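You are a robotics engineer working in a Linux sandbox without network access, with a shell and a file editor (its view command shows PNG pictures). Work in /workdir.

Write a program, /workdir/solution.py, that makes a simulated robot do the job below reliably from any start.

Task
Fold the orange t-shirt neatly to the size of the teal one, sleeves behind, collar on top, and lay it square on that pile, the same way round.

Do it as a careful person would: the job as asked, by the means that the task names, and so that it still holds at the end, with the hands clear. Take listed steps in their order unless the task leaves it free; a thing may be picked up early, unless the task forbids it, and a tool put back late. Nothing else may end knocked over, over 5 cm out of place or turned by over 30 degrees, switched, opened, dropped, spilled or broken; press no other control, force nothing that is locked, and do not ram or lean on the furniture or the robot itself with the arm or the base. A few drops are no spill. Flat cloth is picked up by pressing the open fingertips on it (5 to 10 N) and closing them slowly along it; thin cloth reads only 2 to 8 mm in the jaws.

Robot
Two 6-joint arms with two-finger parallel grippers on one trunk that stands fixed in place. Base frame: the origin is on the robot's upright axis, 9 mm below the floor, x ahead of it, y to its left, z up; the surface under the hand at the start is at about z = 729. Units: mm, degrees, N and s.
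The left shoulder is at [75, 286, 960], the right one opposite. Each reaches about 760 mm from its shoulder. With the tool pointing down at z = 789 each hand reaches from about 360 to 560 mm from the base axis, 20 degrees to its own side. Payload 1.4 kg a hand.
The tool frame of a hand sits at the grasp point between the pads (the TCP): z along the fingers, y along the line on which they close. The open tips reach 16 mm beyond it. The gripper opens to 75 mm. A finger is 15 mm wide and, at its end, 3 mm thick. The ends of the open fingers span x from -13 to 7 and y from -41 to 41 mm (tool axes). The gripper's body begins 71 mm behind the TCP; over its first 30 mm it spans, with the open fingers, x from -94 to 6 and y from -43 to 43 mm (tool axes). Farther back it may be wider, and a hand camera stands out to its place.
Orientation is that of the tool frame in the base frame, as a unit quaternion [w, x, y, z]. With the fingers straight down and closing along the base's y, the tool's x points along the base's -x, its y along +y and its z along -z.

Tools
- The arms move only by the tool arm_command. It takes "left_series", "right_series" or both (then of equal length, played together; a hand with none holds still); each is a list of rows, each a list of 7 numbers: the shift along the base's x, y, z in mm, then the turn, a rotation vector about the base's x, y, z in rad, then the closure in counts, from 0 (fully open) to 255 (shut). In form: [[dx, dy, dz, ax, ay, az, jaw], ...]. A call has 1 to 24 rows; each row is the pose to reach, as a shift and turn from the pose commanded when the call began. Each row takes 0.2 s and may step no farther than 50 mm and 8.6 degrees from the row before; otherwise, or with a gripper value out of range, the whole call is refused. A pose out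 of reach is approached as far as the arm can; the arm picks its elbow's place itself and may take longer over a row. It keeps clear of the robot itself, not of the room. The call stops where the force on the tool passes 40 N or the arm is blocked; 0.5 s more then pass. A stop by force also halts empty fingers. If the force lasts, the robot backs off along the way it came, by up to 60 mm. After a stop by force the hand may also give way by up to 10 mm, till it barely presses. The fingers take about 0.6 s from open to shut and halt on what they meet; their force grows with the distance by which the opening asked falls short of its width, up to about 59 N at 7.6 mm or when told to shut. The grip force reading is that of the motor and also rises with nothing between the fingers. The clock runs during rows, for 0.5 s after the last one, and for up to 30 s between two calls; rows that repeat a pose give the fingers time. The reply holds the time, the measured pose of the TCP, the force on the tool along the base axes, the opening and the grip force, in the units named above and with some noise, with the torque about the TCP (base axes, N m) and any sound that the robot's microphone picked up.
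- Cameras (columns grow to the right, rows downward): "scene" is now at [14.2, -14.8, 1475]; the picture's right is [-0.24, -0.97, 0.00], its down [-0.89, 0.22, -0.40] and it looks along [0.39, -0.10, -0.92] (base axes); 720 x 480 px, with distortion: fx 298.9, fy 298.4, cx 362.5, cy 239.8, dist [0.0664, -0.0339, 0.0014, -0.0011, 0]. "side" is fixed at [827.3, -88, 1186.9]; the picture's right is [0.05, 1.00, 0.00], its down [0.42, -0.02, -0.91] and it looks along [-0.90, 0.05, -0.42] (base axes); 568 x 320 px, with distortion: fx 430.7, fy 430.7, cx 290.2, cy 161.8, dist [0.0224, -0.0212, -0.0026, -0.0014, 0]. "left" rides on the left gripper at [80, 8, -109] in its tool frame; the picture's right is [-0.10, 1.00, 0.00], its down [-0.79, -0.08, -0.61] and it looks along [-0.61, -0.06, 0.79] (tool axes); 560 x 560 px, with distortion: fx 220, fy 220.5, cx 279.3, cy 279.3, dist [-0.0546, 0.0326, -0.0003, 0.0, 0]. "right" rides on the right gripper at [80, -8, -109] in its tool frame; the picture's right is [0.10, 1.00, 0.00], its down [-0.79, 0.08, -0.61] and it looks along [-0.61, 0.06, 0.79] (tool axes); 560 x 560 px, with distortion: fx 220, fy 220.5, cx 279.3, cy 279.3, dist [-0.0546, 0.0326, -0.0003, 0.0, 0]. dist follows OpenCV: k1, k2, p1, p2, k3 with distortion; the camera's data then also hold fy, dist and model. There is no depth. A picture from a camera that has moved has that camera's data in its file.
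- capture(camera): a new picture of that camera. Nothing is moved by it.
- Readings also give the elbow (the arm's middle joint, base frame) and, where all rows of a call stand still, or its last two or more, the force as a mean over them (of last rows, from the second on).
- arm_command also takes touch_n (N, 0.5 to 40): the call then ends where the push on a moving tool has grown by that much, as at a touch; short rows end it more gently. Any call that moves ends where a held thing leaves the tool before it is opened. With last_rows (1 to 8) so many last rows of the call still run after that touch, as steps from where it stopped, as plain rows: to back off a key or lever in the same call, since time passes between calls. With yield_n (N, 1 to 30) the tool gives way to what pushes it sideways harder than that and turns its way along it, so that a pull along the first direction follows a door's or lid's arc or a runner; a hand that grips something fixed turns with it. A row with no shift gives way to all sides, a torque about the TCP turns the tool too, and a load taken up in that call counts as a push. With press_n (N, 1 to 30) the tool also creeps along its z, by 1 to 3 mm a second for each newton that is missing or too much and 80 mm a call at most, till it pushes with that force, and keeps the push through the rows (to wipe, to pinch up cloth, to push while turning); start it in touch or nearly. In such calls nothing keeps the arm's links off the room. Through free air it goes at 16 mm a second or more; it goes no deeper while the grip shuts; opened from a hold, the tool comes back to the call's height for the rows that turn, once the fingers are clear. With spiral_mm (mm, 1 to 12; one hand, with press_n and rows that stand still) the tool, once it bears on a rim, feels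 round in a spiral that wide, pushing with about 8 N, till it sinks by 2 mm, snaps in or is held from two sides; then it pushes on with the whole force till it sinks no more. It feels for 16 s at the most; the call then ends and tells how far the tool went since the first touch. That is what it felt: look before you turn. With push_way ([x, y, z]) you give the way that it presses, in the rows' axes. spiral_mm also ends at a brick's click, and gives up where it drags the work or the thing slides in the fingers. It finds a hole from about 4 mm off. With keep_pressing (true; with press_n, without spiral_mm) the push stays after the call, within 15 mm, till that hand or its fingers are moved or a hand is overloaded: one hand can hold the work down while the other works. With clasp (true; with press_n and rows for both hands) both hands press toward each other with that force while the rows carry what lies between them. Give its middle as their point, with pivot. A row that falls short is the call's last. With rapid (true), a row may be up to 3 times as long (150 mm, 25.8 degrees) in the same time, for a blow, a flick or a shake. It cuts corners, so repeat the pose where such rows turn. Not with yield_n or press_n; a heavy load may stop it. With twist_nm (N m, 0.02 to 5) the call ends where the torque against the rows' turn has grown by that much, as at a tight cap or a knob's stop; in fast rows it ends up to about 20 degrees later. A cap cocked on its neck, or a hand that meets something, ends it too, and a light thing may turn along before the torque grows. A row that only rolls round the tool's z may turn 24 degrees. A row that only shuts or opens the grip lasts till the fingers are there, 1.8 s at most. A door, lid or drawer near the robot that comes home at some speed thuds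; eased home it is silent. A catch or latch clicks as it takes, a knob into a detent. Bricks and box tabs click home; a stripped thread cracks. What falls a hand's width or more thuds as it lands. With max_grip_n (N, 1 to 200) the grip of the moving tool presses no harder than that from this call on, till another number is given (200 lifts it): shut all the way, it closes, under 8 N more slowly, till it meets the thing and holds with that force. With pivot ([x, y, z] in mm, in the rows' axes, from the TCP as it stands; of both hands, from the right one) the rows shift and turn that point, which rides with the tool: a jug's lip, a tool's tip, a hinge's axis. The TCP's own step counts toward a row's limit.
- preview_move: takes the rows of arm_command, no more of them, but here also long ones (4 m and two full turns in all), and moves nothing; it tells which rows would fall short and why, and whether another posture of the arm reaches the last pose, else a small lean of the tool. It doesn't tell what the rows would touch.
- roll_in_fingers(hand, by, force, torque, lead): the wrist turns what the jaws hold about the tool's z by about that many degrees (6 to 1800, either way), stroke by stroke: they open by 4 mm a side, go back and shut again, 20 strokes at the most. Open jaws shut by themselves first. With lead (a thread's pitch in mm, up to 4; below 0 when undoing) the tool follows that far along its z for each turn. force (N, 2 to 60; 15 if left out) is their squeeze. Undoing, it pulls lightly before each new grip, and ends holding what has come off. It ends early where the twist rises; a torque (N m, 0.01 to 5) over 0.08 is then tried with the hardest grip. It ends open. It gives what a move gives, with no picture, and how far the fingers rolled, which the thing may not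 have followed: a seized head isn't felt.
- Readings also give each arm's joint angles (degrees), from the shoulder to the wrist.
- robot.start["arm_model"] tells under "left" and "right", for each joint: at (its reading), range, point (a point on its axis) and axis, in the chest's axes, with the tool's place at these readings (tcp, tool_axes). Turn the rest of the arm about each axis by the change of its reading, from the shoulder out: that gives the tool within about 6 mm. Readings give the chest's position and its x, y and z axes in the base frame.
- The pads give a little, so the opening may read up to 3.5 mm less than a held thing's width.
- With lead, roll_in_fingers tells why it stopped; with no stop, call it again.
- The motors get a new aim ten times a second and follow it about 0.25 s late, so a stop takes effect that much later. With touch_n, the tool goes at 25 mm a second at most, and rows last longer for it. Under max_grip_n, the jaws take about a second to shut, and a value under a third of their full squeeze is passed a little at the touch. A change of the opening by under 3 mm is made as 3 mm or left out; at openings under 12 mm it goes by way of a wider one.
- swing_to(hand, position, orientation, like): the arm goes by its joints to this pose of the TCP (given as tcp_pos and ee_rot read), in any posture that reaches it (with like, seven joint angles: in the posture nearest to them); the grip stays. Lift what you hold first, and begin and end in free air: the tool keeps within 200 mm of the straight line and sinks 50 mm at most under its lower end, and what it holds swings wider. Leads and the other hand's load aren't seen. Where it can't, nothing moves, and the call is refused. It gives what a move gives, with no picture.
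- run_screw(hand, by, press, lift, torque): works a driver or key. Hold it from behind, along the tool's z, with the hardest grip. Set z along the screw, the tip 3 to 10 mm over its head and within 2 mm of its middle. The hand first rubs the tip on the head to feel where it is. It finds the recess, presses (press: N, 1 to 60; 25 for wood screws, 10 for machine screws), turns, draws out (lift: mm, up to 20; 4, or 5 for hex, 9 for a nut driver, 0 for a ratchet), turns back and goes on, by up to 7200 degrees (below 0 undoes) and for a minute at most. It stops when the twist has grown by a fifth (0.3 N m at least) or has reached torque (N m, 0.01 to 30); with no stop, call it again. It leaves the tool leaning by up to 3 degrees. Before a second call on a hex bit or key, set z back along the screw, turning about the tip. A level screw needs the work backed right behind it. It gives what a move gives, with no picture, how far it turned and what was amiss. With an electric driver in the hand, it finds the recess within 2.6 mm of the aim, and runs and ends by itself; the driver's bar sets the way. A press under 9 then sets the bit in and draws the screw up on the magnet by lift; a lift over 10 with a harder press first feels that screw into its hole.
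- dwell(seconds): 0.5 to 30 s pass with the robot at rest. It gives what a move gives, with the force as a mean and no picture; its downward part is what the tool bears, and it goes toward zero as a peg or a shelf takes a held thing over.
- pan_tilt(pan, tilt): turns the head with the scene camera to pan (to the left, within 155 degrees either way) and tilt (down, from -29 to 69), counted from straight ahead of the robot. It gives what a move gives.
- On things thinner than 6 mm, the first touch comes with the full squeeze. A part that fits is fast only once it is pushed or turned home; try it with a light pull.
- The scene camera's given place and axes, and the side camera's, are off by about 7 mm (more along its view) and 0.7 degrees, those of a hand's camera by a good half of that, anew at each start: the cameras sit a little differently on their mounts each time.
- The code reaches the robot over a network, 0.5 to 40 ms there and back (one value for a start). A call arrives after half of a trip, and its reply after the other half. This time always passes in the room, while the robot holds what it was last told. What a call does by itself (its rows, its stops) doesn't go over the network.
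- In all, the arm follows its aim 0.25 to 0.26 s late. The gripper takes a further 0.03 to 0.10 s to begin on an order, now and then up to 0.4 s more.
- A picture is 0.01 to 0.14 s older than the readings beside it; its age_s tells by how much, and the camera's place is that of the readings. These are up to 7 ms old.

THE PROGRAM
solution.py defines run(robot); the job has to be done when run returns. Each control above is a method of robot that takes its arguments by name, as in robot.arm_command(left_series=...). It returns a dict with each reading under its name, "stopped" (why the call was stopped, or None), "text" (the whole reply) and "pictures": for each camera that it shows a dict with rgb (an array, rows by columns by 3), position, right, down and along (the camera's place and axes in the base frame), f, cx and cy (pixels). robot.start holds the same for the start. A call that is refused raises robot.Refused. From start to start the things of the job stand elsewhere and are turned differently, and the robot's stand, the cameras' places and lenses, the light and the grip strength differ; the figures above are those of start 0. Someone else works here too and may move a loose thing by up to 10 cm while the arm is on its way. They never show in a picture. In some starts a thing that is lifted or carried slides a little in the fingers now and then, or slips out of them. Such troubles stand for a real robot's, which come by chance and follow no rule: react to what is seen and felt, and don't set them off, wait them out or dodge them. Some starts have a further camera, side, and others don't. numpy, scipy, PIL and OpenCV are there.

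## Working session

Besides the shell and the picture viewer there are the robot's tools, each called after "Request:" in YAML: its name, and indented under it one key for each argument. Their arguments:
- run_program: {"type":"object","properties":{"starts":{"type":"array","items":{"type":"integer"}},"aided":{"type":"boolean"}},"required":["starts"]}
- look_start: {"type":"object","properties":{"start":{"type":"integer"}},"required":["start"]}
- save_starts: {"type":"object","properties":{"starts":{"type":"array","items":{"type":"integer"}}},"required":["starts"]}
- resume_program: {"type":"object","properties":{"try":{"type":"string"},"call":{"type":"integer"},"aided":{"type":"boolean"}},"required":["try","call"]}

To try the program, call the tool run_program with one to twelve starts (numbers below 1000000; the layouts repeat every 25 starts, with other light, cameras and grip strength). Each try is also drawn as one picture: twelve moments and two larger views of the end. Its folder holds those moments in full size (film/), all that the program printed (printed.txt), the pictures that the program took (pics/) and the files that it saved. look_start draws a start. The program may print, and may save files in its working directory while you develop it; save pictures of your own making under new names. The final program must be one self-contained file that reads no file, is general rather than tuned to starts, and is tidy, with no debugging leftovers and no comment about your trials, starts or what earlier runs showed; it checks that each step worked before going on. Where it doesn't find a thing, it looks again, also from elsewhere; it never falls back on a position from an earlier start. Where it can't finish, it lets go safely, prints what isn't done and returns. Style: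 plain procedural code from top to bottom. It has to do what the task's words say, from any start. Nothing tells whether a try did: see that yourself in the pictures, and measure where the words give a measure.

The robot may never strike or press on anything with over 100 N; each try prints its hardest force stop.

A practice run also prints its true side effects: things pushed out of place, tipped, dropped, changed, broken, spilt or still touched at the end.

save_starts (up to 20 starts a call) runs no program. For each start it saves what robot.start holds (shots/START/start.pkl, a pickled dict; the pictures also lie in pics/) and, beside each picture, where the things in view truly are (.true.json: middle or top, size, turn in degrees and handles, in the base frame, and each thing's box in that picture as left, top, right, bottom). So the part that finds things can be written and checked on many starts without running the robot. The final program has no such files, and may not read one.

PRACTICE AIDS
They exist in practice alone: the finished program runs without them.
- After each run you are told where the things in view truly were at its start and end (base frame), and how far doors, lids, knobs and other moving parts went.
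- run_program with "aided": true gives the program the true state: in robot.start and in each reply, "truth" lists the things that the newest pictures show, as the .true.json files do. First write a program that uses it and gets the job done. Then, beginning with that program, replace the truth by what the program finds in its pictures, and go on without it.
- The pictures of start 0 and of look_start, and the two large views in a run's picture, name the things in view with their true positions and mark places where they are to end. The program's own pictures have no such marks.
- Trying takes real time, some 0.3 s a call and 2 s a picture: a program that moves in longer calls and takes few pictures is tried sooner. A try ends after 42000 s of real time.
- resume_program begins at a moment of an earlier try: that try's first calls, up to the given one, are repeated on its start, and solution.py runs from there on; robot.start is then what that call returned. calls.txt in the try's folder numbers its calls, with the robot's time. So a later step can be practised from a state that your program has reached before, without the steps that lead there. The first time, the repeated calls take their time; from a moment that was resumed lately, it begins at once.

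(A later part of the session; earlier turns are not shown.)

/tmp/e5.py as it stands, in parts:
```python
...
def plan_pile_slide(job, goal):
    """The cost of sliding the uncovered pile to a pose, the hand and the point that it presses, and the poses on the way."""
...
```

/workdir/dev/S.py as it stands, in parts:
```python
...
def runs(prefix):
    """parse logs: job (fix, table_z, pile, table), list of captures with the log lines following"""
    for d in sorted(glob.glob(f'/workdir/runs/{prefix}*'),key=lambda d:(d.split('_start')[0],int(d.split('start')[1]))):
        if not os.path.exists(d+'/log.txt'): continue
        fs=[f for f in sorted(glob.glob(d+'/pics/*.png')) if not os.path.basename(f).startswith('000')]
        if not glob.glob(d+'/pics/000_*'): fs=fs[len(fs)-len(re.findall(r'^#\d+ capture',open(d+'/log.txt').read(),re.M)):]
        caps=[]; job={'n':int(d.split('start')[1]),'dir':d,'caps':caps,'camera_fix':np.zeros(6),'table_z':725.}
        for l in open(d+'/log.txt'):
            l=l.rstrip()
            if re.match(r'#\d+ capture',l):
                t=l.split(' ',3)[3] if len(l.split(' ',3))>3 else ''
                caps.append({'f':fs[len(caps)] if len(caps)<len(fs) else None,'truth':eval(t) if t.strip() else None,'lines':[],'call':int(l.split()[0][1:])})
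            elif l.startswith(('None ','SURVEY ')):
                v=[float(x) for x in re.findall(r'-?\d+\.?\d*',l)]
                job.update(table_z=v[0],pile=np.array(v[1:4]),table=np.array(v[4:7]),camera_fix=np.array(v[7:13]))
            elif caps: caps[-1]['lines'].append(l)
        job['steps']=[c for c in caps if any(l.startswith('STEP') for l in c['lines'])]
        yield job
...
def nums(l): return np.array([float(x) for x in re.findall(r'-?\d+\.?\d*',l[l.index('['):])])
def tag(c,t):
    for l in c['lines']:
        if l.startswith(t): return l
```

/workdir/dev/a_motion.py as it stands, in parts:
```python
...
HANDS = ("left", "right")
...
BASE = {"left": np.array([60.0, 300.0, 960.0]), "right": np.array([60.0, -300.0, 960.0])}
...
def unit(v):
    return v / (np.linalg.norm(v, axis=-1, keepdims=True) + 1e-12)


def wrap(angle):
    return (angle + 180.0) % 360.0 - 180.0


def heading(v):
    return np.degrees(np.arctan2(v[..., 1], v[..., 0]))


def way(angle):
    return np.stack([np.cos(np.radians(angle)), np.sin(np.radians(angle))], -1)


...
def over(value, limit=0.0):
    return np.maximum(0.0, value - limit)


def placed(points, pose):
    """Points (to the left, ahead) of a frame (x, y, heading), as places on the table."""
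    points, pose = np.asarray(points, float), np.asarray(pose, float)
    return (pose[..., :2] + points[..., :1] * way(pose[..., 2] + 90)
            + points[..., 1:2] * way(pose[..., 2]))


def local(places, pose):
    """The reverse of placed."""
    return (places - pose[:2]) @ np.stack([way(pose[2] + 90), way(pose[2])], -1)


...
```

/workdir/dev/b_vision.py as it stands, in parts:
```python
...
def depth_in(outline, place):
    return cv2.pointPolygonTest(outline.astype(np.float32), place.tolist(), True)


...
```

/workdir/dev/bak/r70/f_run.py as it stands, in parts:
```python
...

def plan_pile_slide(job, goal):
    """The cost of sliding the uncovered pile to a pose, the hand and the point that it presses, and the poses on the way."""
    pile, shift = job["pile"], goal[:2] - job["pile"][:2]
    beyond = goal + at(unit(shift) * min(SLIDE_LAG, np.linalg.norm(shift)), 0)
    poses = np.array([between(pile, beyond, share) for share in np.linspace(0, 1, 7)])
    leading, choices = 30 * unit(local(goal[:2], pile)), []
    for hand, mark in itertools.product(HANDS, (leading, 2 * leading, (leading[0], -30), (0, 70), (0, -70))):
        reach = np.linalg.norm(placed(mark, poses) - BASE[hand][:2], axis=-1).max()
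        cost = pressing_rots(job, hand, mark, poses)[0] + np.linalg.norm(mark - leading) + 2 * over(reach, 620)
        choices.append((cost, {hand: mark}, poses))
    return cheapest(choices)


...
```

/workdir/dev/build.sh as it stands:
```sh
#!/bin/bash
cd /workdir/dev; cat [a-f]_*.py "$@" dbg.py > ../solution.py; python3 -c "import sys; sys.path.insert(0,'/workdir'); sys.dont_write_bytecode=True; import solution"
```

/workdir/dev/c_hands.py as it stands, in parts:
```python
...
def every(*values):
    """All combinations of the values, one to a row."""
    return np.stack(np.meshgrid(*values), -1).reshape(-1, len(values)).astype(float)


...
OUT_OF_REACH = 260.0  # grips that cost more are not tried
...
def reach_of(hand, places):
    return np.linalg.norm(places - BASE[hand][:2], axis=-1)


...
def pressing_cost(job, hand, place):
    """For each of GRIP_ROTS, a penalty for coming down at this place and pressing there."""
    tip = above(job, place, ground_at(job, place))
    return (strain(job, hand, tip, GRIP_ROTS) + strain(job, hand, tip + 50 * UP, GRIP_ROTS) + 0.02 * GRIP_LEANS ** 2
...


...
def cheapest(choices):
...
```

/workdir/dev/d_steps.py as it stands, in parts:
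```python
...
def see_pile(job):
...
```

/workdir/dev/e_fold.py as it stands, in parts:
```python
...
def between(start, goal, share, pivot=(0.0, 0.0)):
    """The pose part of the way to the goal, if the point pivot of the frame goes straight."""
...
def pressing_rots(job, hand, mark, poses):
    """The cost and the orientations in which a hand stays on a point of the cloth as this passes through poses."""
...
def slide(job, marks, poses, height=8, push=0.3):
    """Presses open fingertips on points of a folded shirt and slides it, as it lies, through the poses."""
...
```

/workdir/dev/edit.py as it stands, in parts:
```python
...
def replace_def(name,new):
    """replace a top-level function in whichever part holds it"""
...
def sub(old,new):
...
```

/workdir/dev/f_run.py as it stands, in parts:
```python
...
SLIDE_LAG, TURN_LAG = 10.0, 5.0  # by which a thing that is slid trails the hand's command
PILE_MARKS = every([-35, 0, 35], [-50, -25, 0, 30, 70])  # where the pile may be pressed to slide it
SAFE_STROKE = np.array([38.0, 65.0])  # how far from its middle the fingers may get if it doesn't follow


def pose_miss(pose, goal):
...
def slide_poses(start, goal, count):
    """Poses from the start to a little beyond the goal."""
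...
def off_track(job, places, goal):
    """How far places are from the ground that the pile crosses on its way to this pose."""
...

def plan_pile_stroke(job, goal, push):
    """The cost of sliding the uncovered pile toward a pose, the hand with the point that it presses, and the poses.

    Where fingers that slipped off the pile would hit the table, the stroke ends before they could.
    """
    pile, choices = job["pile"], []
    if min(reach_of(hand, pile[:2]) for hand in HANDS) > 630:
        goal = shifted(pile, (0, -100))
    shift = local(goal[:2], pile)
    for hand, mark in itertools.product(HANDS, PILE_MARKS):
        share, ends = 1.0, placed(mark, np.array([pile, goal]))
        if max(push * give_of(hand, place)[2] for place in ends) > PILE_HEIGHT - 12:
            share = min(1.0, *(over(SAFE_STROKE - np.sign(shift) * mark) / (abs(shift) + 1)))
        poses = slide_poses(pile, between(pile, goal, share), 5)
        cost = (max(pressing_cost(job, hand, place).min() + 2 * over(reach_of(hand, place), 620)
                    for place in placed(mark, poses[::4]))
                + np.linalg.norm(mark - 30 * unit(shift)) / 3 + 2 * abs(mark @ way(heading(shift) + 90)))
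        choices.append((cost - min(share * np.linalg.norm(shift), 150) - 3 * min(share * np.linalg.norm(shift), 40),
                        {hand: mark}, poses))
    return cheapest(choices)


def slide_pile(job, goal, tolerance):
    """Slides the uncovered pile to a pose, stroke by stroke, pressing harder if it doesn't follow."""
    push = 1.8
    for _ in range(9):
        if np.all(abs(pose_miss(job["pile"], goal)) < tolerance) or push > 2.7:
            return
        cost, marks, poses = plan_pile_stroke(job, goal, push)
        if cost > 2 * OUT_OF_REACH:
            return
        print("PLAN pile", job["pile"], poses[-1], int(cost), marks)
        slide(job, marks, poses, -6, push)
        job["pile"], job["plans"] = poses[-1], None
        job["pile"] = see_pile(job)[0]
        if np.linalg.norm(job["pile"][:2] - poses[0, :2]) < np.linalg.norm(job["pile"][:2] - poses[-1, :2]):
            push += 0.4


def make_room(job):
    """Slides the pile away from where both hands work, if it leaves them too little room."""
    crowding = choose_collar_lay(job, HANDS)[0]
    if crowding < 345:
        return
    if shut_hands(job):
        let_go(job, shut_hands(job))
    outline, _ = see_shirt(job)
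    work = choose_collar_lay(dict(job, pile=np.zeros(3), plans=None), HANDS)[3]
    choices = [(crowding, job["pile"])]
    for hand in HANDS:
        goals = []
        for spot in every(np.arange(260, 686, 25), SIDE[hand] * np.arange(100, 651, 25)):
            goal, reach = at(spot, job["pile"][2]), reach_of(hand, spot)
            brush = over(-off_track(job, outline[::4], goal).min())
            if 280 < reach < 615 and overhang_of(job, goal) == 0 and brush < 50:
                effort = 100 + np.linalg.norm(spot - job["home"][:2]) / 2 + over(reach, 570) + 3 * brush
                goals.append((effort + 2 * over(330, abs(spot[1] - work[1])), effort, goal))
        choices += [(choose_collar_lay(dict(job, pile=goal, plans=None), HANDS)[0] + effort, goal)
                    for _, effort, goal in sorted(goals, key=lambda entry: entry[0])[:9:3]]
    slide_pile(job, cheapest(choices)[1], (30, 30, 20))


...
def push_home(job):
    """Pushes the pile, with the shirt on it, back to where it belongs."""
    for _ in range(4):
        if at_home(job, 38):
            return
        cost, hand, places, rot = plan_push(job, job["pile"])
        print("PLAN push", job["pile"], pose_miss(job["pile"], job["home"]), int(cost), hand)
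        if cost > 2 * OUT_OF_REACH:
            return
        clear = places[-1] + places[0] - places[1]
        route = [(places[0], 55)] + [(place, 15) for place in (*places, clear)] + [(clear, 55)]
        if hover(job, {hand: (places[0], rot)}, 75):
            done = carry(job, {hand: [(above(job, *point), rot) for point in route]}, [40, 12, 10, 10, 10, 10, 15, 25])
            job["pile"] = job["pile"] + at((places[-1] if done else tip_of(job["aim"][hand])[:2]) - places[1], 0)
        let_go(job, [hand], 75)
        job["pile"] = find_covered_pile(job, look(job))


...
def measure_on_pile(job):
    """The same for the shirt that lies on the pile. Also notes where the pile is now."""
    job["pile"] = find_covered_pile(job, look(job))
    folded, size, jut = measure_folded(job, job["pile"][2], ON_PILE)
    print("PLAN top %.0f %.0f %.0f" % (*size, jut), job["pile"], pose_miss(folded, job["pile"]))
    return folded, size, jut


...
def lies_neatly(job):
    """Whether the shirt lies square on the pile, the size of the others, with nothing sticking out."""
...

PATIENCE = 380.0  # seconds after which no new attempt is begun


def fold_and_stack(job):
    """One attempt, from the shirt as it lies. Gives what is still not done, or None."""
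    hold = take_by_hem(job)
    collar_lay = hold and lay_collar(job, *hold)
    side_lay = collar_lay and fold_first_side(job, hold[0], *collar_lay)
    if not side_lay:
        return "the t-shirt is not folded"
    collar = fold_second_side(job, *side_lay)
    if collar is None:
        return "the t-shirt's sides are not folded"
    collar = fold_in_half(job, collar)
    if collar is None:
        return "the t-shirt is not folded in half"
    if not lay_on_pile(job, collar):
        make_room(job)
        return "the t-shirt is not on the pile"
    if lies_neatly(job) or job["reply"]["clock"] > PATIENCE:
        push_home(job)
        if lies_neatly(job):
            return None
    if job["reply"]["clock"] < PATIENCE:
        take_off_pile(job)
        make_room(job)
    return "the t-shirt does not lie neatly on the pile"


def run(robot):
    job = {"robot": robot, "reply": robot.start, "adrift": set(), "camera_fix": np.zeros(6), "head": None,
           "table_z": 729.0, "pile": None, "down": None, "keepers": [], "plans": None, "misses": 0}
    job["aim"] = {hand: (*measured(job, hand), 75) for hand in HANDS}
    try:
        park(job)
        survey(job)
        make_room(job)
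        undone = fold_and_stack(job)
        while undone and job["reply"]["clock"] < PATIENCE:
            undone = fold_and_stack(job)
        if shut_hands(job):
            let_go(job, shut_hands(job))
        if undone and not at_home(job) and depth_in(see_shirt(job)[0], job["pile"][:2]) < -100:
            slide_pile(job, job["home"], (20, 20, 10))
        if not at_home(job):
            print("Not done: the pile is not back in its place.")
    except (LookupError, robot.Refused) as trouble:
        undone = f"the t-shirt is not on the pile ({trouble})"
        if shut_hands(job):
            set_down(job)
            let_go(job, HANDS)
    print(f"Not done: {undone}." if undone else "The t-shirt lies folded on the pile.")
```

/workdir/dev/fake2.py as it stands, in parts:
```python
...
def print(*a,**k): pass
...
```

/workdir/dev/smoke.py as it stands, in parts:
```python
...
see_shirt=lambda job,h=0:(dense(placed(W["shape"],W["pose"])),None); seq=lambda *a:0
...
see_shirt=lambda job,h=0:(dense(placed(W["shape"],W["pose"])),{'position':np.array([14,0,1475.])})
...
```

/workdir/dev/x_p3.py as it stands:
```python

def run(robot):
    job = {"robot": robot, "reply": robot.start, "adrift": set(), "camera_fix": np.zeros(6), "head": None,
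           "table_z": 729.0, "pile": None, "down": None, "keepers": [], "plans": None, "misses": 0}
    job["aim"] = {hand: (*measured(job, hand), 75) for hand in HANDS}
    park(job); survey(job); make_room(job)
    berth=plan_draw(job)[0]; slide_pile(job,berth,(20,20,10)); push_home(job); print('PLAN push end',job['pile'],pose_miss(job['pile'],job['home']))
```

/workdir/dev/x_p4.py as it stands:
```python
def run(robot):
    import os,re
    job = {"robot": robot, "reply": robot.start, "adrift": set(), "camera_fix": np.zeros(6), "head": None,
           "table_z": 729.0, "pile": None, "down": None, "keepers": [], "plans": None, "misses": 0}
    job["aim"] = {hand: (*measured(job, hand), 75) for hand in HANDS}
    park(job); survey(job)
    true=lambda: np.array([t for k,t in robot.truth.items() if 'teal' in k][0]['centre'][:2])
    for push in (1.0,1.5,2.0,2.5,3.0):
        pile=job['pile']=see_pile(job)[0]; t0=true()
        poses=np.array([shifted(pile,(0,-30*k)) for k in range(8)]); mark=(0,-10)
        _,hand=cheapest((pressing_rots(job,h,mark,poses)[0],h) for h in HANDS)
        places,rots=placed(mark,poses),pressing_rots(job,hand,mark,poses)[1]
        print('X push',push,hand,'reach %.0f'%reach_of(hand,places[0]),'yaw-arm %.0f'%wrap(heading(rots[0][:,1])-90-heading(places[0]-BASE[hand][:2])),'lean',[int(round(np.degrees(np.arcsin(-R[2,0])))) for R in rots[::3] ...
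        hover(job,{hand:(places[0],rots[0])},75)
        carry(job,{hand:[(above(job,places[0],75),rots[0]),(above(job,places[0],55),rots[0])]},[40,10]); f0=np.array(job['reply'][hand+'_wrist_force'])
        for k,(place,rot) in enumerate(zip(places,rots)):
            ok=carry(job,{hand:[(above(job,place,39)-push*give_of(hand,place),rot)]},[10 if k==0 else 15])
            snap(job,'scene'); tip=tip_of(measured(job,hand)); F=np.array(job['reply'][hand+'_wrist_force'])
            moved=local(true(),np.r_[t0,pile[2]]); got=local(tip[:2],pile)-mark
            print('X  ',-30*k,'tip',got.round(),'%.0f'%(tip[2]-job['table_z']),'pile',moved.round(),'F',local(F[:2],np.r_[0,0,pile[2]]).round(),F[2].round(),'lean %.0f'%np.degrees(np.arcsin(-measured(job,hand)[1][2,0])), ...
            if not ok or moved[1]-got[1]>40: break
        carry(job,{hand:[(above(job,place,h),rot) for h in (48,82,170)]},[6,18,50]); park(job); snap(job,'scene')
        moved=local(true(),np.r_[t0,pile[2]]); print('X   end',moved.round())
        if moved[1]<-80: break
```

```bash
cd /workdir && grep -n 'PLAN pile' runs/070_start412/log.txt; grep -A6 'PLAN pile' runs/070_start412/log.txt | cut -c1-150 | sed -n 8,24p; cd dev; cat S.py; cat > t17.py <<'EOF'
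exec(open('S.py').read())
for run_ in ('070','071'):
  for j in runs(run_):
    L=[l for l in open(j['dir']+'/log.txt') if l.startswith(('PLAN pile','PLAN push','PLAN top'))]
    for l,nx in zip(L,L[1:]):
        if 'pile' not in l: continue
        v=nums(l); hand='left' if 'left' in l else 'right'; mark=np.array(nums(l.split(hand)[1].replace('float64',''))[:2])
        poses=np.array([between(v[:3],v[3:6],s) for s in np.linspace(0,1,7)]); jj=dict(j,pile=v[:3])
        rots=pressing_rots(jj,hand,mark,poses)[1]; P=placed(mark,poses)
        print(run_,j['n'],hand[0],'mark',mark.round(),'reach',reach_of(hand,P[::6]).round(),'lean',[int(round(np.degrees(np.arcsin(-R[2,0])))) for R in rots[::3]],'yaw-arm %d'%wrap(heading(rots[0][:,1])-90-heading(P[0]-BASE[hand][:2])),'move',pose_miss(v[3:6],v[:3]).round(),'err',pose_miss(nums(nx)[:3],v[3:6]).round())
EOF
python3 t17.py
```

```text
43:PLAN pile [474.28 -75.47 -22.54] [ 354.28 -283.31  -22.54] 0 {'right': array([-29.75,  -3.89])}
192:PLAN pile [ 349.16 -289.78  -23.25] [473.89 -75.4  -22.33] 0 {'right': array([29.78,  3.63])}
199:PLAN pile [ 350.1  -287.94  -23.26] [473.89 -75.4  -22.33] 0 {'right': array([29.78,  3.63])}
206:PLAN pile [ 350.13 -287.8   -23.35] [473.89 -75.4  -22.33] 0 {'right': array([29.78,  3.59])}
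--
PLAN pile [ 349.16 -289.78  -23.25] [473.89 -75.4  -22.33] 0 {'right': array([29.78,  3.63])}
>> slide
#146 t296.7 arm_c n6 | r [ 353 -257  903] F[0 0 3] w75.0
#147 t302.6 arm_c n24 | r [463 -53 772] F[-7 -4  1] w75.0
#148 t305.9 arm_c n14 | r [481 -33 933] F[6 4 2] w75.0
#149 t308.5 arm_c n10 | l [ 191  533 1007] F[2 3 1] w75.0 | r [ 182 -540 1024] F[ 1  0 -1] w75.0
#150 capture scene ([[766.0, 96.0, 735.0], [759.0, 11.0, 736.0], [633.0, 44.0, 735.0], [668.0, 31.0, 744.0]], [778.0, 28.0, 731.0], 0.27, 776.0)
PLAN pile [ 350.1  -287.94  -23.26] [473.89 -75.4  -22.33] 0 {'right': array([29.78,  3.63])}
>> slide
#151 t310.9 arm_c n6 | r [ 353 -257  904] F[-1  0  1] w75.0
#152 t316.8 arm_c n24 | r [463 -52 773] F[-6 -4  1] w75.0
#153 t320.1 arm_c n14 | r [482 -32 939] F[-4 -1 -1] w75.0
#154 t322.7 arm_c n10 | l [ 190  533 1007] F[1 2 0] w75.0 | r [ 177 -537 1022] F[ 0 -3  1] w75.0
#155 capture scene ([[766.0, 96.0, 735.0], [759.0, 11.0, 736.0], [633.0, 44.0, 735.0], [668.0, 31.0, 744.0]], [778.0, 28.0, 731.0], 0.27, 776.0)
PLAN pile [ 350.13 -287.8   -23.35] [473.89 -75.4  -22.33] 0 {'right': array([29.78,  3.59])}
>> slide
import glob,pickle,json,sys
from common import montage,save,loadpic
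for f in sorted(glob.glob('/workdir/dev/[a-f]_*.py')): exec(compile(open(f).read(),f,'exec'))
np.set_printoptions(precision=1,suppress=True,linewidth=200)
def surveys():
    for d in sorted(glob.glob('/workdir/runs/015_*'),key=lambda d:int(d.split('start')[1])):
        s=pickle.load(open(d+'/survey.pkl','rb')); s['n']=int(d.split('start')[1]); s['T']={t['name']:t for t in s['truth']}
        s['table']=s['T']['orange t-shirt']['own_corners'][2][2]-1; s['p']=corrected(s['pic'],s['fix']); yield s
def upright(im,sc=1): return cv2.resize(np.ascontiguousarray(im.transpose(1,0,2)[::-1,::-1]).clip(0,255).astype(np.uint8),None,fx=sc,fy=sc,interpolation=cv2.INTER_AREA)
def cells(P): return np.round((np.asarray(P)-CORNER)/CELL).astype(np.int32)
def label(im,t): cv2.putText(im,str(t),(3,14),0,0.5,(255,255,0),3); cv2.putText(im,str(t),(3,14),0,0.5,(0,0,0),1); return im
import os
if os.path.exists('/workdir/tmp/m.png'): os.remove('/workdir/tmp/m.png')
import re
def runs(prefix):
    """parse logs: job (fix, table_z, pile, table), list of captures with the log lines following"""
    for d in sorted(glob.glob(f'/workdir/runs/{prefix}*'),key=lambda d:(d.split('_start')[0],int(d.split('start')[1]))):
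        if not os.path.exists(d+'/log.txt'): continue
        fs=[f for f in sorted(glob.glob(d+'/pics/*.png')) if not os.path.basename(f).startswith('000')]
        if not glob.glob(d+'/pics/000_*'): fs=fs[len(fs)-len(re.findall(r'^#\d+ capture',open(d+'/log.txt').read(),re.M)):]
        caps=[]; job={'n':int(d.split('start')[1]),'dir':d,'caps':caps,'camera_fix':np.zeros(6),'table_z':725.}
        for l in open(d+'/log.txt'):
            l=l.rstrip()
            if re.match(r'#\d+ capture',l):
                t=l.split(' ',3)[3] if len(l.split(' ',3))>3 else ''
                caps.append({'f':fs[len(caps)] if len(caps)<len(fs) else None,'truth':eval(t) if t.strip() else None,'lines':[],'call':int(l.split()[0][1:])})
            elif l.startswith(('None ','SURVEY ')):
                v=[float(x) for x in re.findall(r'-?\d+\.?\d*',l)]
                job.update(table_z=v[0],pile=np.array(v[1:4]),table=np.array(v[4:7]),camera_fix=np.array(v[7:13]))
            elif caps: caps[-1]['lines'].append(l)
        job['steps']=[c for c in caps if any(l.startswith('STEP') for l in c['lines'])]
        yield job
def pic(job,c): return balanced(corrected(loadpic(c['f']),job['camera_fix'])) if 'scene' in c['f'] else loadpic(c['f'])
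def plan(p,pose,half,res,z):
    u=np.arange(half[0],-half[0],-res); v=np.arange(half[1],-half[1],-res)
    return resample(p,placed(np.dstack(np.meshgrid(u,v)),pose),z).clip(0,255).astype(np.uint8)
def box(pose,size): return placed(np.array([[1,1],[1,-1],[-1,-1],[-1,1]])*np.array(size)/2,pose)
def draw_layout(j,n,polys=(),res=5):
    im=np.full((int(1000/res),int(1500/res),3),255,np.uint8); px=lambda P:np.round(np.stack([750-np.asarray(P)[...,1],950-np.asarray(P)[...,0]],-1)/res).astype(np.int32)
    cv2.fillPoly(im,[px(box(j['table'],TABLE_SIZE))],(215,215,215)); cv2.fillPoly(im,[px(placed(FOLDED_SHAPE,j['pile']))],(40,190,180))
    cv2.polylines(im,[px(box([-50,0,0],(840,400)))],True,(0,0,0))
    for h in HANDS: cv2.circle(im,px(BASE[h][:2]).tolist(),int(620/res),(140,140,255))
    for P,c in polys: cv2.polylines(im,[px(P)],True,c,1,cv2.LINE_AA)
    return label(im,n)
def nums(l): return np.array([float(x) for x in re.findall(r'-?\d+\.?\d*',l[l.index('['):])])
def tag(c,t):
    for l in c['lines']:
        if l.startswith(t): return l
070 401 r mark [ 4. 30.] reach [236. 337.] lean [0, 0, 0] yaw-arm -31 move [ 15. 106.   0.] err [ 4. -3.  4.]
070 408 r mark [ 5. 60.] reach [197. 380.] lean [-25, 0, 0] yaw-arm 11 move [ 15. 186.   0.] err [-4.  4. -2.]
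070 412 r mark [-30.  -4.] reach [446. 279.] lean [0, 0, 0] yaw-arm -51 move [-238.  -31.    0.] err [-8. -2. -1.]
070 412 r mark [30.  4.] reach [306. 497.] lean [0, 0, 0] yaw-arm -31 move [246.  30.   1.] err [-244.  -34.   -1.]
070 412 r mark [30.  4.] reach [308. 497.] lean [0, 0, 0] yaw-arm -32 move [244.  30.   1.] err [-243.  -34.   -1.]
070 412 r mark [30.  4.] reach [308. 497.] lean [0, 0, 0] yaw-arm -32 move [244.  29.   1.] err [-226.  -25.   -2.]
070 413 r mark [ 1. 30.] reach [190. 339.] lean [-15, 0, 0] yaw-arm 2 move [  7. 149.   0.] err [ 3. -2. -2.]
070 420 l mark [28. 10.] reach [618. 517.] lean [40, 15, 10] yaw-arm 43 move [301. 110.   0.] err [-4. 11.  4.]
071 387 r mark [-27.  12.] reach [458. 434.] lean [0, 0, 0] yaw-arm -45 move [-250.  115.    0.] err [ 3. -7.  0.]
071 387 r mark [ 28. -12.] reach [419. 485.] lean [0, 0, 0] yaw-arm -17 move [ 249. -106.   -1.] err [-1.  9.  0.]Traceback (most recent call last):
  File "/workdir/dev/t17.py", line 7, in <module>
    v=nums(l); hand='left' if 'left' in l else 'right'; mark=np.array(nums(l.split(hand)[1].replace('float64',''))[:2])
                                                                      ~~~~^^^^^^^^^^^^^^^^^^^^^^^^^^^^^^^^^^^^^^^^
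  File "<string>", line 45, in nums
ValueError: substring not found
```

```bash
cd /workdir/dev && cat edit.py && python3 - <<'EOF'
from edit import *
sub('''PILE_MARKS = every([-35, 0, 35], [-50, -25, 0, 30, 70])  # where the pile may be pressed to slide it
SAFE_STROKE = np.array([38.0, 65.0])  # how far from its middle the fingers may get if it doesn't follow
''','''PILE_MARKS = every([-40, -20, 0, 20, 40], [-65, -45, -25, 0, 30, 50, 70])  # where the pile may be pressed to slide it
''')
replace_def('plan_pile_stroke','''def plan_pile_slide(job, goal):
    """The cost of sliding the uncovered pile to a pose, the hand with the point that it presses, and the poses on the way.

    Fingers that lean far, to reach far, lose their hold on it.
    """
    poses, course, choices = slide_poses(job["pile"], goal, 7), unit(local(goal[:2], job["pile"])), []
    for hand, mark in itertools.product(HANDS, PILE_MARKS):
        cost = max(pressing_cost(job, hand, place).min() + 1.5 * over(reach_of(hand, place), 590)
                   for place in placed(mark, poses[::6]))
        choices.append((cost + np.linalg.norm(mark - 30 * course) / 2 + abs(mark @ way(heading(course) + 90)), {hand: mark}, poses))
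    return cheapest(choices)
''')
replace_def('slide_pile','''def slide_pile(job, goal, tolerance):
    for _ in range(4):
        if np.all(abs(pose_miss(job["pile"], goal)) < tolerance):
            return
        cost, marks, poses = plan_pile_slide(job, goal)
        if cost > 2 * OUT_OF_REACH:
            return
        print("PLAN pile", job["pile"], goal, int(cost), marks)
        slide(job, marks, poses, -14, 0.8)
        job["pile"], job["plans"] = goal, None
        job["pile"] = see_pile(job)[0]
''')
EOF
./build.sh x_res.py x_p3.py; grep -n "plan_pile_stroke\|SAFE_STROKE" *.py | grep -v '^t\|^x'
```

```text
import re,glob
def replace_def(name,new):
    """replace a top-level function in whichever part holds it"""
    for f in sorted(glob.glob('/workdir/dev/[a-f]_*.py')):
        s=open(f).read(); m=re.search(r'^def %s\(.*?(?=^\S|\Z)'%name,s,re.S|re.M)
        if m:
            new=new.strip('\n'); tail='\n\n\n' if m.end()<len(s) else '\n'
            open(f,'w').write(s[:m.start()]+(new+tail if new else '')+s[m.end():]); return
    raise KeyError(name)
def sub(old,new):
    hits=[f for f in sorted(glob.glob('/workdir/dev/[a-f]_*.py')) for _ in range(open(f).read().count(old))]
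    assert len(hits)==1,(len(hits),old)
    s=open(hits[0]).read(); open(hits[0],'w').write(s.replace(old,new))
```

Request:
run_program:
  starts: [391,394,395,416,419,420,408,412,401,413]
  aided: true

```text
start 391: the program ran to its end; ended at 104 s after 56 calls; force stops 0; side effects: none; picture: runs/074_start391/film.png
truly, at the start (base frame, mm): orange t-shirt middle [381.0, 139.0, 746.0], its own corners (two of the hem, then the upper outer ends) [[349.0, 122.0, 718.0], [396.0, 119.0, 718.0], [451.0, 79.0, 717.0], [338.0, 224.0, 717.0]], the middle of its top edge [433.0, 179.0, 718.0], 21% lying open
truly, at the end (base frame, mm): orange t-shirt middle [381.0, 139.0, 746.0], its own corners (two of the hem, then the upper outer ends) [[349.0, 122.0, 718.0], [396.0, 119.0, 718.0], [451.0, 79.0, 717.0], [338.0, 224.0, 717.0]], the middle of its top edge [433.0, 179.0, 718.0], 21% lying open

start 394: the program ran to its end; ended at 136 s after 69 calls; force stops 0; side effects: none; picture: runs/074_start394/film.png
truly, at the start (base frame, mm): orange t-shirt middle [437.0, 367.0, 744.0], its own corners (two of the hem, then the upper outer ends) [[419.0, 335.0, 715.0], [460.0, 359.0, 715.0], [527.0, 356.0, 715.0], [354.0, 415.0, 715.0]], the middle of its top edge [458.0, 429.0, 715.0], 21% lying open
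truly, at the end (base frame, mm): orange t-shirt middle [409.0, 358.0, 740.0], its own corners (two of the hem, then the upper outer ends) [[393.0, 313.0, 715.0], [433.0, 333.0, 715.0], [502.0, 375.0, 715.0], [339.0, 409.0, 715.0]], the middle of its top edge [434.0, 430.0, 715.0], 23% lying open

start 395: the program ran to its end; ended at 118 s after 61 calls; force stops 0; side effects: none; picture: runs/074_start395/film.png
truly, at the start (base frame, mm): orange t-shirt middle [311.0, 167.0, 756.0], its own corners (two of the hem, then the upper outer ends) [[299.0, 132.0, 727.0], [335.0, 162.0, 727.0], [403.0, 169.0, 727.0], [222.0, 201.0, 727.0]], the middle of its top edge [322.0, 231.0, 727.0], 21% lying open; folded teal t-shirt middle [661.0, 78.0, 757.0], turned -55.0 degrees; folded blue t-shirt middle [657.0, 78.0, 736.0], turned -58.0 degrees
truly, at the end (base frame, mm): orange t-shirt middle [311.0, 167.0, 756.0], its own corners (two of the hem, then the upper outer ends) [[299.0, 132.0, 727.0], [335.0, 162.0, 727.0], [403.0, 169.0, 727.0], [222.0, 201.0, 727.0]], the middle of its top edge [322.0, 231.0, 727.0], 21% lying open

start 416: the program ran to its end; ended at 107 s after 56 calls; force stops 0; side effects: none; picture: runs/074_start416/film.png
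truly, at the start (base frame, mm): orange t-shirt middle [381.0, 139.0, 756.0], its own corners (two of the hem, then the upper outer ends) [[349.0, 122.0, 728.0], [396.0, 119.0, 728.0], [451.0, 79.0, 727.0], [338.0, 224.0, 727.0]], the middle of its top edge [433.0, 179.0, 728.0], 21% lying open
truly, at the end (base frame, mm): orange t-shirt middle [381.0, 139.0, 756.0], its own corners (two of the hem, then the upper outer ends) [[349.0, 122.0, 728.0], [396.0, 119.0, 728.0], [451.0, 79.0, 727.0], [338.0, 224.0, 727.0]], the middle of its top edge [433.0, 179.0, 728.0], 21% lying open

start 419: the program ran to its end; ended at 152 s after 74 calls; force stops 0; side effects: none; picture: runs/074_start419/film.png
truly, at the start (base frame, mm): orange t-shirt middle [437.0, 367.0, 741.0], its own corners (two of the hem, then the upper outer ends) [[419.0, 335.0, 712.0], [460.0, 359.0, 712.0], [527.0, 356.0, 712.0], [354.0, 415.0, 712.0]], the middle of its top edge [458.0, 429.0, 712.0], 21% lying open
truly, at the end (base frame, mm): orange t-shirt middle [404.0, 346.0, 737.0], its own corners (two of the hem, then the upper outer ends) [[385.0, 306.0, 712.0], [430.0, 318.0, 712.0], [483.0, 341.0, 714.0], [340.0, 409.0, 712.0]], the middle of its top edge [437.0, 421.0, 712.0], 22% lying open

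start 420: the program ran to its end; ended at 120 s after 62 calls; force stops 0; side effects: none; picture: runs/074_start420/film.png
truly, at the start (base frame, mm): orange t-shirt middle [311.0, 167.0, 741.0], its own corners (two of the hem, then the upper outer ends) [[299.0, 132.0, 712.0], [335.0, 162.0, 712.0], [403.0, 169.0, 712.0], [222.0, 201.0, 712.0]], the middle of its top edge [322.0, 231.0, 712.0], 21% lying open; folded teal t-shirt middle [661.0, 78.0, 742.0], turned -55.0 degrees; folded blue t-shirt middle [657.0, 78.0, 721.0], turned -58.0 degrees
truly, at the end (base frame, mm): orange t-shirt middle [311.0, 167.0, 741.0], its own corners (two of the hem, then the upper outer ends) [[299.0, 132.0, 712.0], [335.0, 162.0, 712.0], [403.0, 169.0, 712.0], [222.0, 201.0, 712.0]], the middle of its top edge [322.0, 231.0, 712.0], 21% lying open

start 408: the program ran to its end; ended at 68 s after 48 calls; force stops 0; side effects: none; picture: runs/074_start408/film.png
truly, at the start (base frame, mm): orange t-shirt middle [364.0, -25.0, 743.0], its own corners (two of the hem, then the upper outer ends) [[332.0, -7.0, 715.0], [356.0, -48.0, 715.0], [352.0, -115.0, 714.0], [413.0, 57.0, 714.0]], the middle of its top edge [426.0, -46.0, 715.0], 20% lying open; folded teal t-shirt middle [150.0, -403.0, 744.0], turned -121.0 degrees; folded blue t-shirt middle [155.0, -396.0, 723.0], turned -123.0 degrees
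truly, at the end (base frame, mm): orange t-shirt middle [364.0, -25.0, 743.0], its own corners (two of the hem, then the upper outer ends) [[332.0, -7.0, 715.0], [356.0, -48.0, 715.0], [352.0, -115.0, 714.0], [413.0, 57.0, 714.0]], the middle of its top edge [426.0, -46.0, 715.0], 20% lying open; folded teal t-shirt middle [182.0, -412.0, 744.0], turned -120.0 degrees; folded blue t-shirt middle [189.0, -409.0, 723.0], turned -120.0 degrees

start 412: the program ran to its end; ended at 93 s after 49 calls; force stops 0; side effects: none; picture: runs/074_start412/film.png
truly, at the start (base frame, mm): orange t-shirt middle [381.0, 243.0, 756.0], its own corners (two of the hem, then the upper outer ends) [[348.0, 226.0, 728.0], [395.0, 223.0, 728.0], [450.0, 182.0, 727.0], [339.0, 329.0, 727.0]], the middle of its top edge [433.0, 282.0, 728.0], 20% lying open; folded teal t-shirt middle [473.0, -75.0, 757.0], turned -112.0 degrees; folded blue t-shirt middle [472.0, -69.0, 736.0], turned -115.0 degrees
truly, at the end (base frame, mm): orange t-shirt middle [381.0, 243.0, 756.0], its own corners (two of the hem, then the upper outer ends) [[348.0, 226.0, 728.0], [395.0, 223.0, 728.0], [450.0, 182.0, 727.0], [339.0, 329.0, 727.0]], the middle of its top edge [433.0, 282.0, 728.0], 20% lying open

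start 401: the program ran to its end; ended at 65 s after 49 calls; force stops 0; side effects: none; picture: runs/074_start401/film.png
truly, at the start (base frame, mm): orange t-shirt middle [417.0, 59.0, 759.0], its own corners (two of the hem, then the upper outer ends) [[392.0, 86.0, 731.0], [403.0, 39.0, 731.0], [379.0, -24.0, 730.0], [488.0, 123.0, 730.0]], the middle of its top edge [470.0, 20.0, 731.0], 21% lying open; folded teal t-shirt middle [266.0, -283.0, 760.0], turned -121.0 degrees; folded blue t-shirt middle [271.0, -276.0, 739.0], turned -123.0 degrees
truly, at the end (base frame, mm): orange t-shirt middle [417.0, 59.0, 759.0], its own corners (two of the hem, then the upper outer ends) [[392.0, 86.0, 731.0], [403.0, 39.0, 731.0], [379.0, -24.0, 730.0], [488.0, 123.0, 730.0]], the middle of its top edge [470.0, 20.0, 731.0], 21% lying open; folded teal t-shirt middle [300.0, -282.0, 760.0], turned -121.0 degrees; folded blue t-shirt middle [310.0, -278.0, 739.0], turned -121.0 degrees

start 413: the program ran to its end; ended at 64 s after 46 calls; force stops 0; side effects: none; picture: runs/074_start413/film.png
truly, at the start (base frame, mm): orange t-shirt middle [502.0, 3.0, 757.0], its own corners (two of the hem, then the upper outer ends) [[478.0, 32.0, 728.0], [486.0, -15.0, 728.0], [458.0, -77.0, 728.0], [576.0, 63.0, 728.0]], the middle of its top edge [552.0, -39.0, 728.0], 21% lying open; folded teal t-shirt middle [207.0, -337.0, 758.0], turned -104.0 degrees; folded blue t-shirt middle [203.0, -335.0, 737.0], turned -106.0 degrees
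truly, at the end (base frame, mm): orange t-shirt middle [502.0, 3.0, 757.0], its own corners (two of the hem, then the upper outer ends) [[478.0, 32.0, 728.0], [486.0, -15.0, 728.0], [458.0, -77.0, 728.0], [576.0, 63.0, 728.0]], the middle of its top edge [552.0, -39.0, 728.0], 21% lying open; folded teal t-shirt middle [245.0, -354.0, 758.0], turned -97.0 degrees; folded blue t-shirt middle [243.0, -351.0, 737.0], turned -100.0 degrees
```

```bash
cd /workdir/dev && python3 pm.py 074
```

```text
391 | pile -139,-130,0 c107 e-10,4,-4 s2 | pile 147,-45,4 c20 e1,11,9 s6 | push -26,147,-9 c0 e5,1,6 s20 => teal 4/7 blue 22/7
394 | pile 340,105,0 c122 e-39,-6,31 s6 | pile 30,25,-31 c27 e1,26,22 s8 | pile 9,-24,-22 c21 e13,17,18 s5 | pile -247,-379,-18 c17 e6,18,4 s3 | push -16,141,-4 c9 e4,-10,4 s9 => teal 10/4 blue 19/3
395 | pile -175,-147,0 c158 e46,0,17 s2 | pile -44,-14,-17 c33 e8,-7,11 s2 | pile 173,-14,-11 c16 e-4,7,0 s1 | push 6,193,0 c0 e-13,-9,-4 s15 => teal 16/-5 blue 23/-2
401 | pile 15,106,0 c6 e-2,-14,0 s0 | push 2,-66,0 c0 e3,2,0 s6 => teal 34/0 blue 39/2
408 | pile 15,186,0 c25 e-11,-16,2 s0 | push 17,-144,-2 c3 e-8,5,0 s4 => teal 33/1 blue 36/3
412 | pile -250,114,0 c14 e-1,-7,1 s0 | pile 252,-103,-1 c14 e-1,7,2 s1 => teal 7/2 blue 8/2
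413 | pile 6,109,0 c2 e3,-18,-1 s0 | push -4,-62,1 c14 e-15,8,7 s2 => teal 42/7 blue 43/6
416 | pile -138,-132,0 c109 e-12,4,-5 s2 | pile 147,-46,5 c20 e0,11,9 s6 | push -23,147,-9 c0 e6,5,7 s18 => teal 6/7 blue 15/8
419 | pile 341,103,0 c124 e-39,-5,33 s6 | pile 30,26,-33 c28 e6,30,27 s4 | pile 8,-29,-27 c22 e17,17,18 s4 | pile -254,-377,-18 c16 e8,23,6 s11 | pile -6,-24,-6 c14 e7,13,9 s9 | push -30,144,-9 c8 e6,-8,4 s15 => teal 10/3 blue 21/4
420 | pile -175,-148,0 c160 e51,-1,20 s6 | pile -48,-17,-20 c32 e2,-11,8 s4 | pile 178,-16,-8 c14 e-4,8,0 s1 | push 5,192,0 c1 e-14,-8,-5 s15 => teal 17/-5 blue 23/-2
```

```bash
cd /workdir/dev && python3 - <<'EOF'
from edit import *
sub('slide_pile(job, cheapest(choices)[1], (30, 30, 20))','slide_pile(job, cheapest(choices)[1], (35, 35, 30))')
sub('''PATIENCE = 380.0  # seconds after which no new attempt is begun
''','''LAST_RETRY = 420.0  # seconds after which the shirt is no longer taken off the pile to be folded anew
PATIENCE = 620.0  # seconds after which no new attempt is begun
''')
sub('''    if lies_neatly(job) or job["reply"]["clock"] > PATIENCE:
        push_home(job)
        if lies_neatly(job):
            return None
    if job["reply"]["clock"] < PATIENCE:
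''','''    may_retry = job["reply"]["clock"] < LAST_RETRY
    if lies_neatly(job) or not may_retry:
        push_home(job)
        if lies_neatly(job):
            return None
    job["given_up"] = not may_retry
    if may_retry:
''')
sub('''"plans": None, "misses": 0}''','''"plans": None, "misses": 0, "given_up": False}''')
sub('''while undone and job["reply"]["clock"] < PATIENCE:''','''while undone and not job["given_up"] and job["reply"]["clock"] < PATIENCE:''')
sub('''depth_in(see_shirt(job)[0], job["pile"][:2]) < -100:''','''off_track(job, see_shirt(job)[0], job["home"]).min() > 20:''')
EOF
cat f2.sh; time python3 smoke.py 2>&1 | tail -15; time ./f2.sh "[0,8,16,19,20]" 2>&1 | tail -30
```

```text
#!/bin/bash
cd /workdir/dev; export OMP_NUM_THREADS=1; python3 fake2.py "$1[::2]" > /tmp/fa.txt 2>&1 & python3 fake2.py "$1[1::2]" > /tmp/fb.txt 2>&1; wait; if grep -q Traceback /tmp/fa.txt; then tail -8 /tmp/fa.txt; else cat /tmp/fa.txt /tmp/fb.txt | sed 's/, /,/g' | sort -n; fi
[] -10.0
[ 573.8 -359.3  130. ]
| trail c[12, 712] r59 j4 t[10, 10] | low c[9] r121 j4 t[12] ['left'] [None, 'left']
{'left': array([346.8, 136.2]), 'right': array([ 346.8, -136.2])}
(('left', 'right'), 'left', array([560., -20.,   0.]), 1)
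ok
 0 t l | S1a c[17] r49 j4 | S1a c[12] r138 j4 | S2 c[8] r75 j5 | H c[188,63] r19 j4 [552 -74  25]True 1| T c[] r404 j9 
 8 t l | S1a c[17] r49 j4 | S1a c[12] r138 j5 | S2 c[8] r75 j5 | H c[192,59] r19 j4 [552 -74  25]True 2| T c[] r404 j6 
16 a r | S1a c[4] r27 j-27 | S1a c[23] r69 j4 | S2 c[13] r85 j4 | H c[15054,96] r22 j4 [538 207 330]True 2| T c[] r335 j8 
19 t r | S1a c[10] r50 j4 | S1a c[22] r32 j4 | S2 c[14] r88 j4 | H c[14827,116] r21 j4 [481  75 310]True 3| T c[] r256 j-18 
20 a r | S1t c[5] r26 j-29 | S1t c[10] r128 j4 | S1t c[10] r128 j4 | S2 c[13] r104 j4 | H c[7605,114] r18 j4 [457 -42 305]True 3| T c[] r237 j4 
real	0m16.455s
user	0m24.242s
sys	0m0.560s

real	1m23.506s
user	2m10.350s
sys	0m5.341s
```

```bash
cd /workdir/dev && ./build.sh x_res.py && mkdir -p bak/r75 && cp [a-f]_*.py bak/r75/ && grep -n "^PATIENCE\|^LAST_RETRY\|^def run" ../solution.py
```

```text
1659:LAST_RETRY = 420.0  # seconds after which the shirt is no longer taken off the pile to be folded anew
1660:PATIENCE = 620.0  # seconds after which no new attempt is begun
1691:def run(robot):
1776:def run(robot):
```

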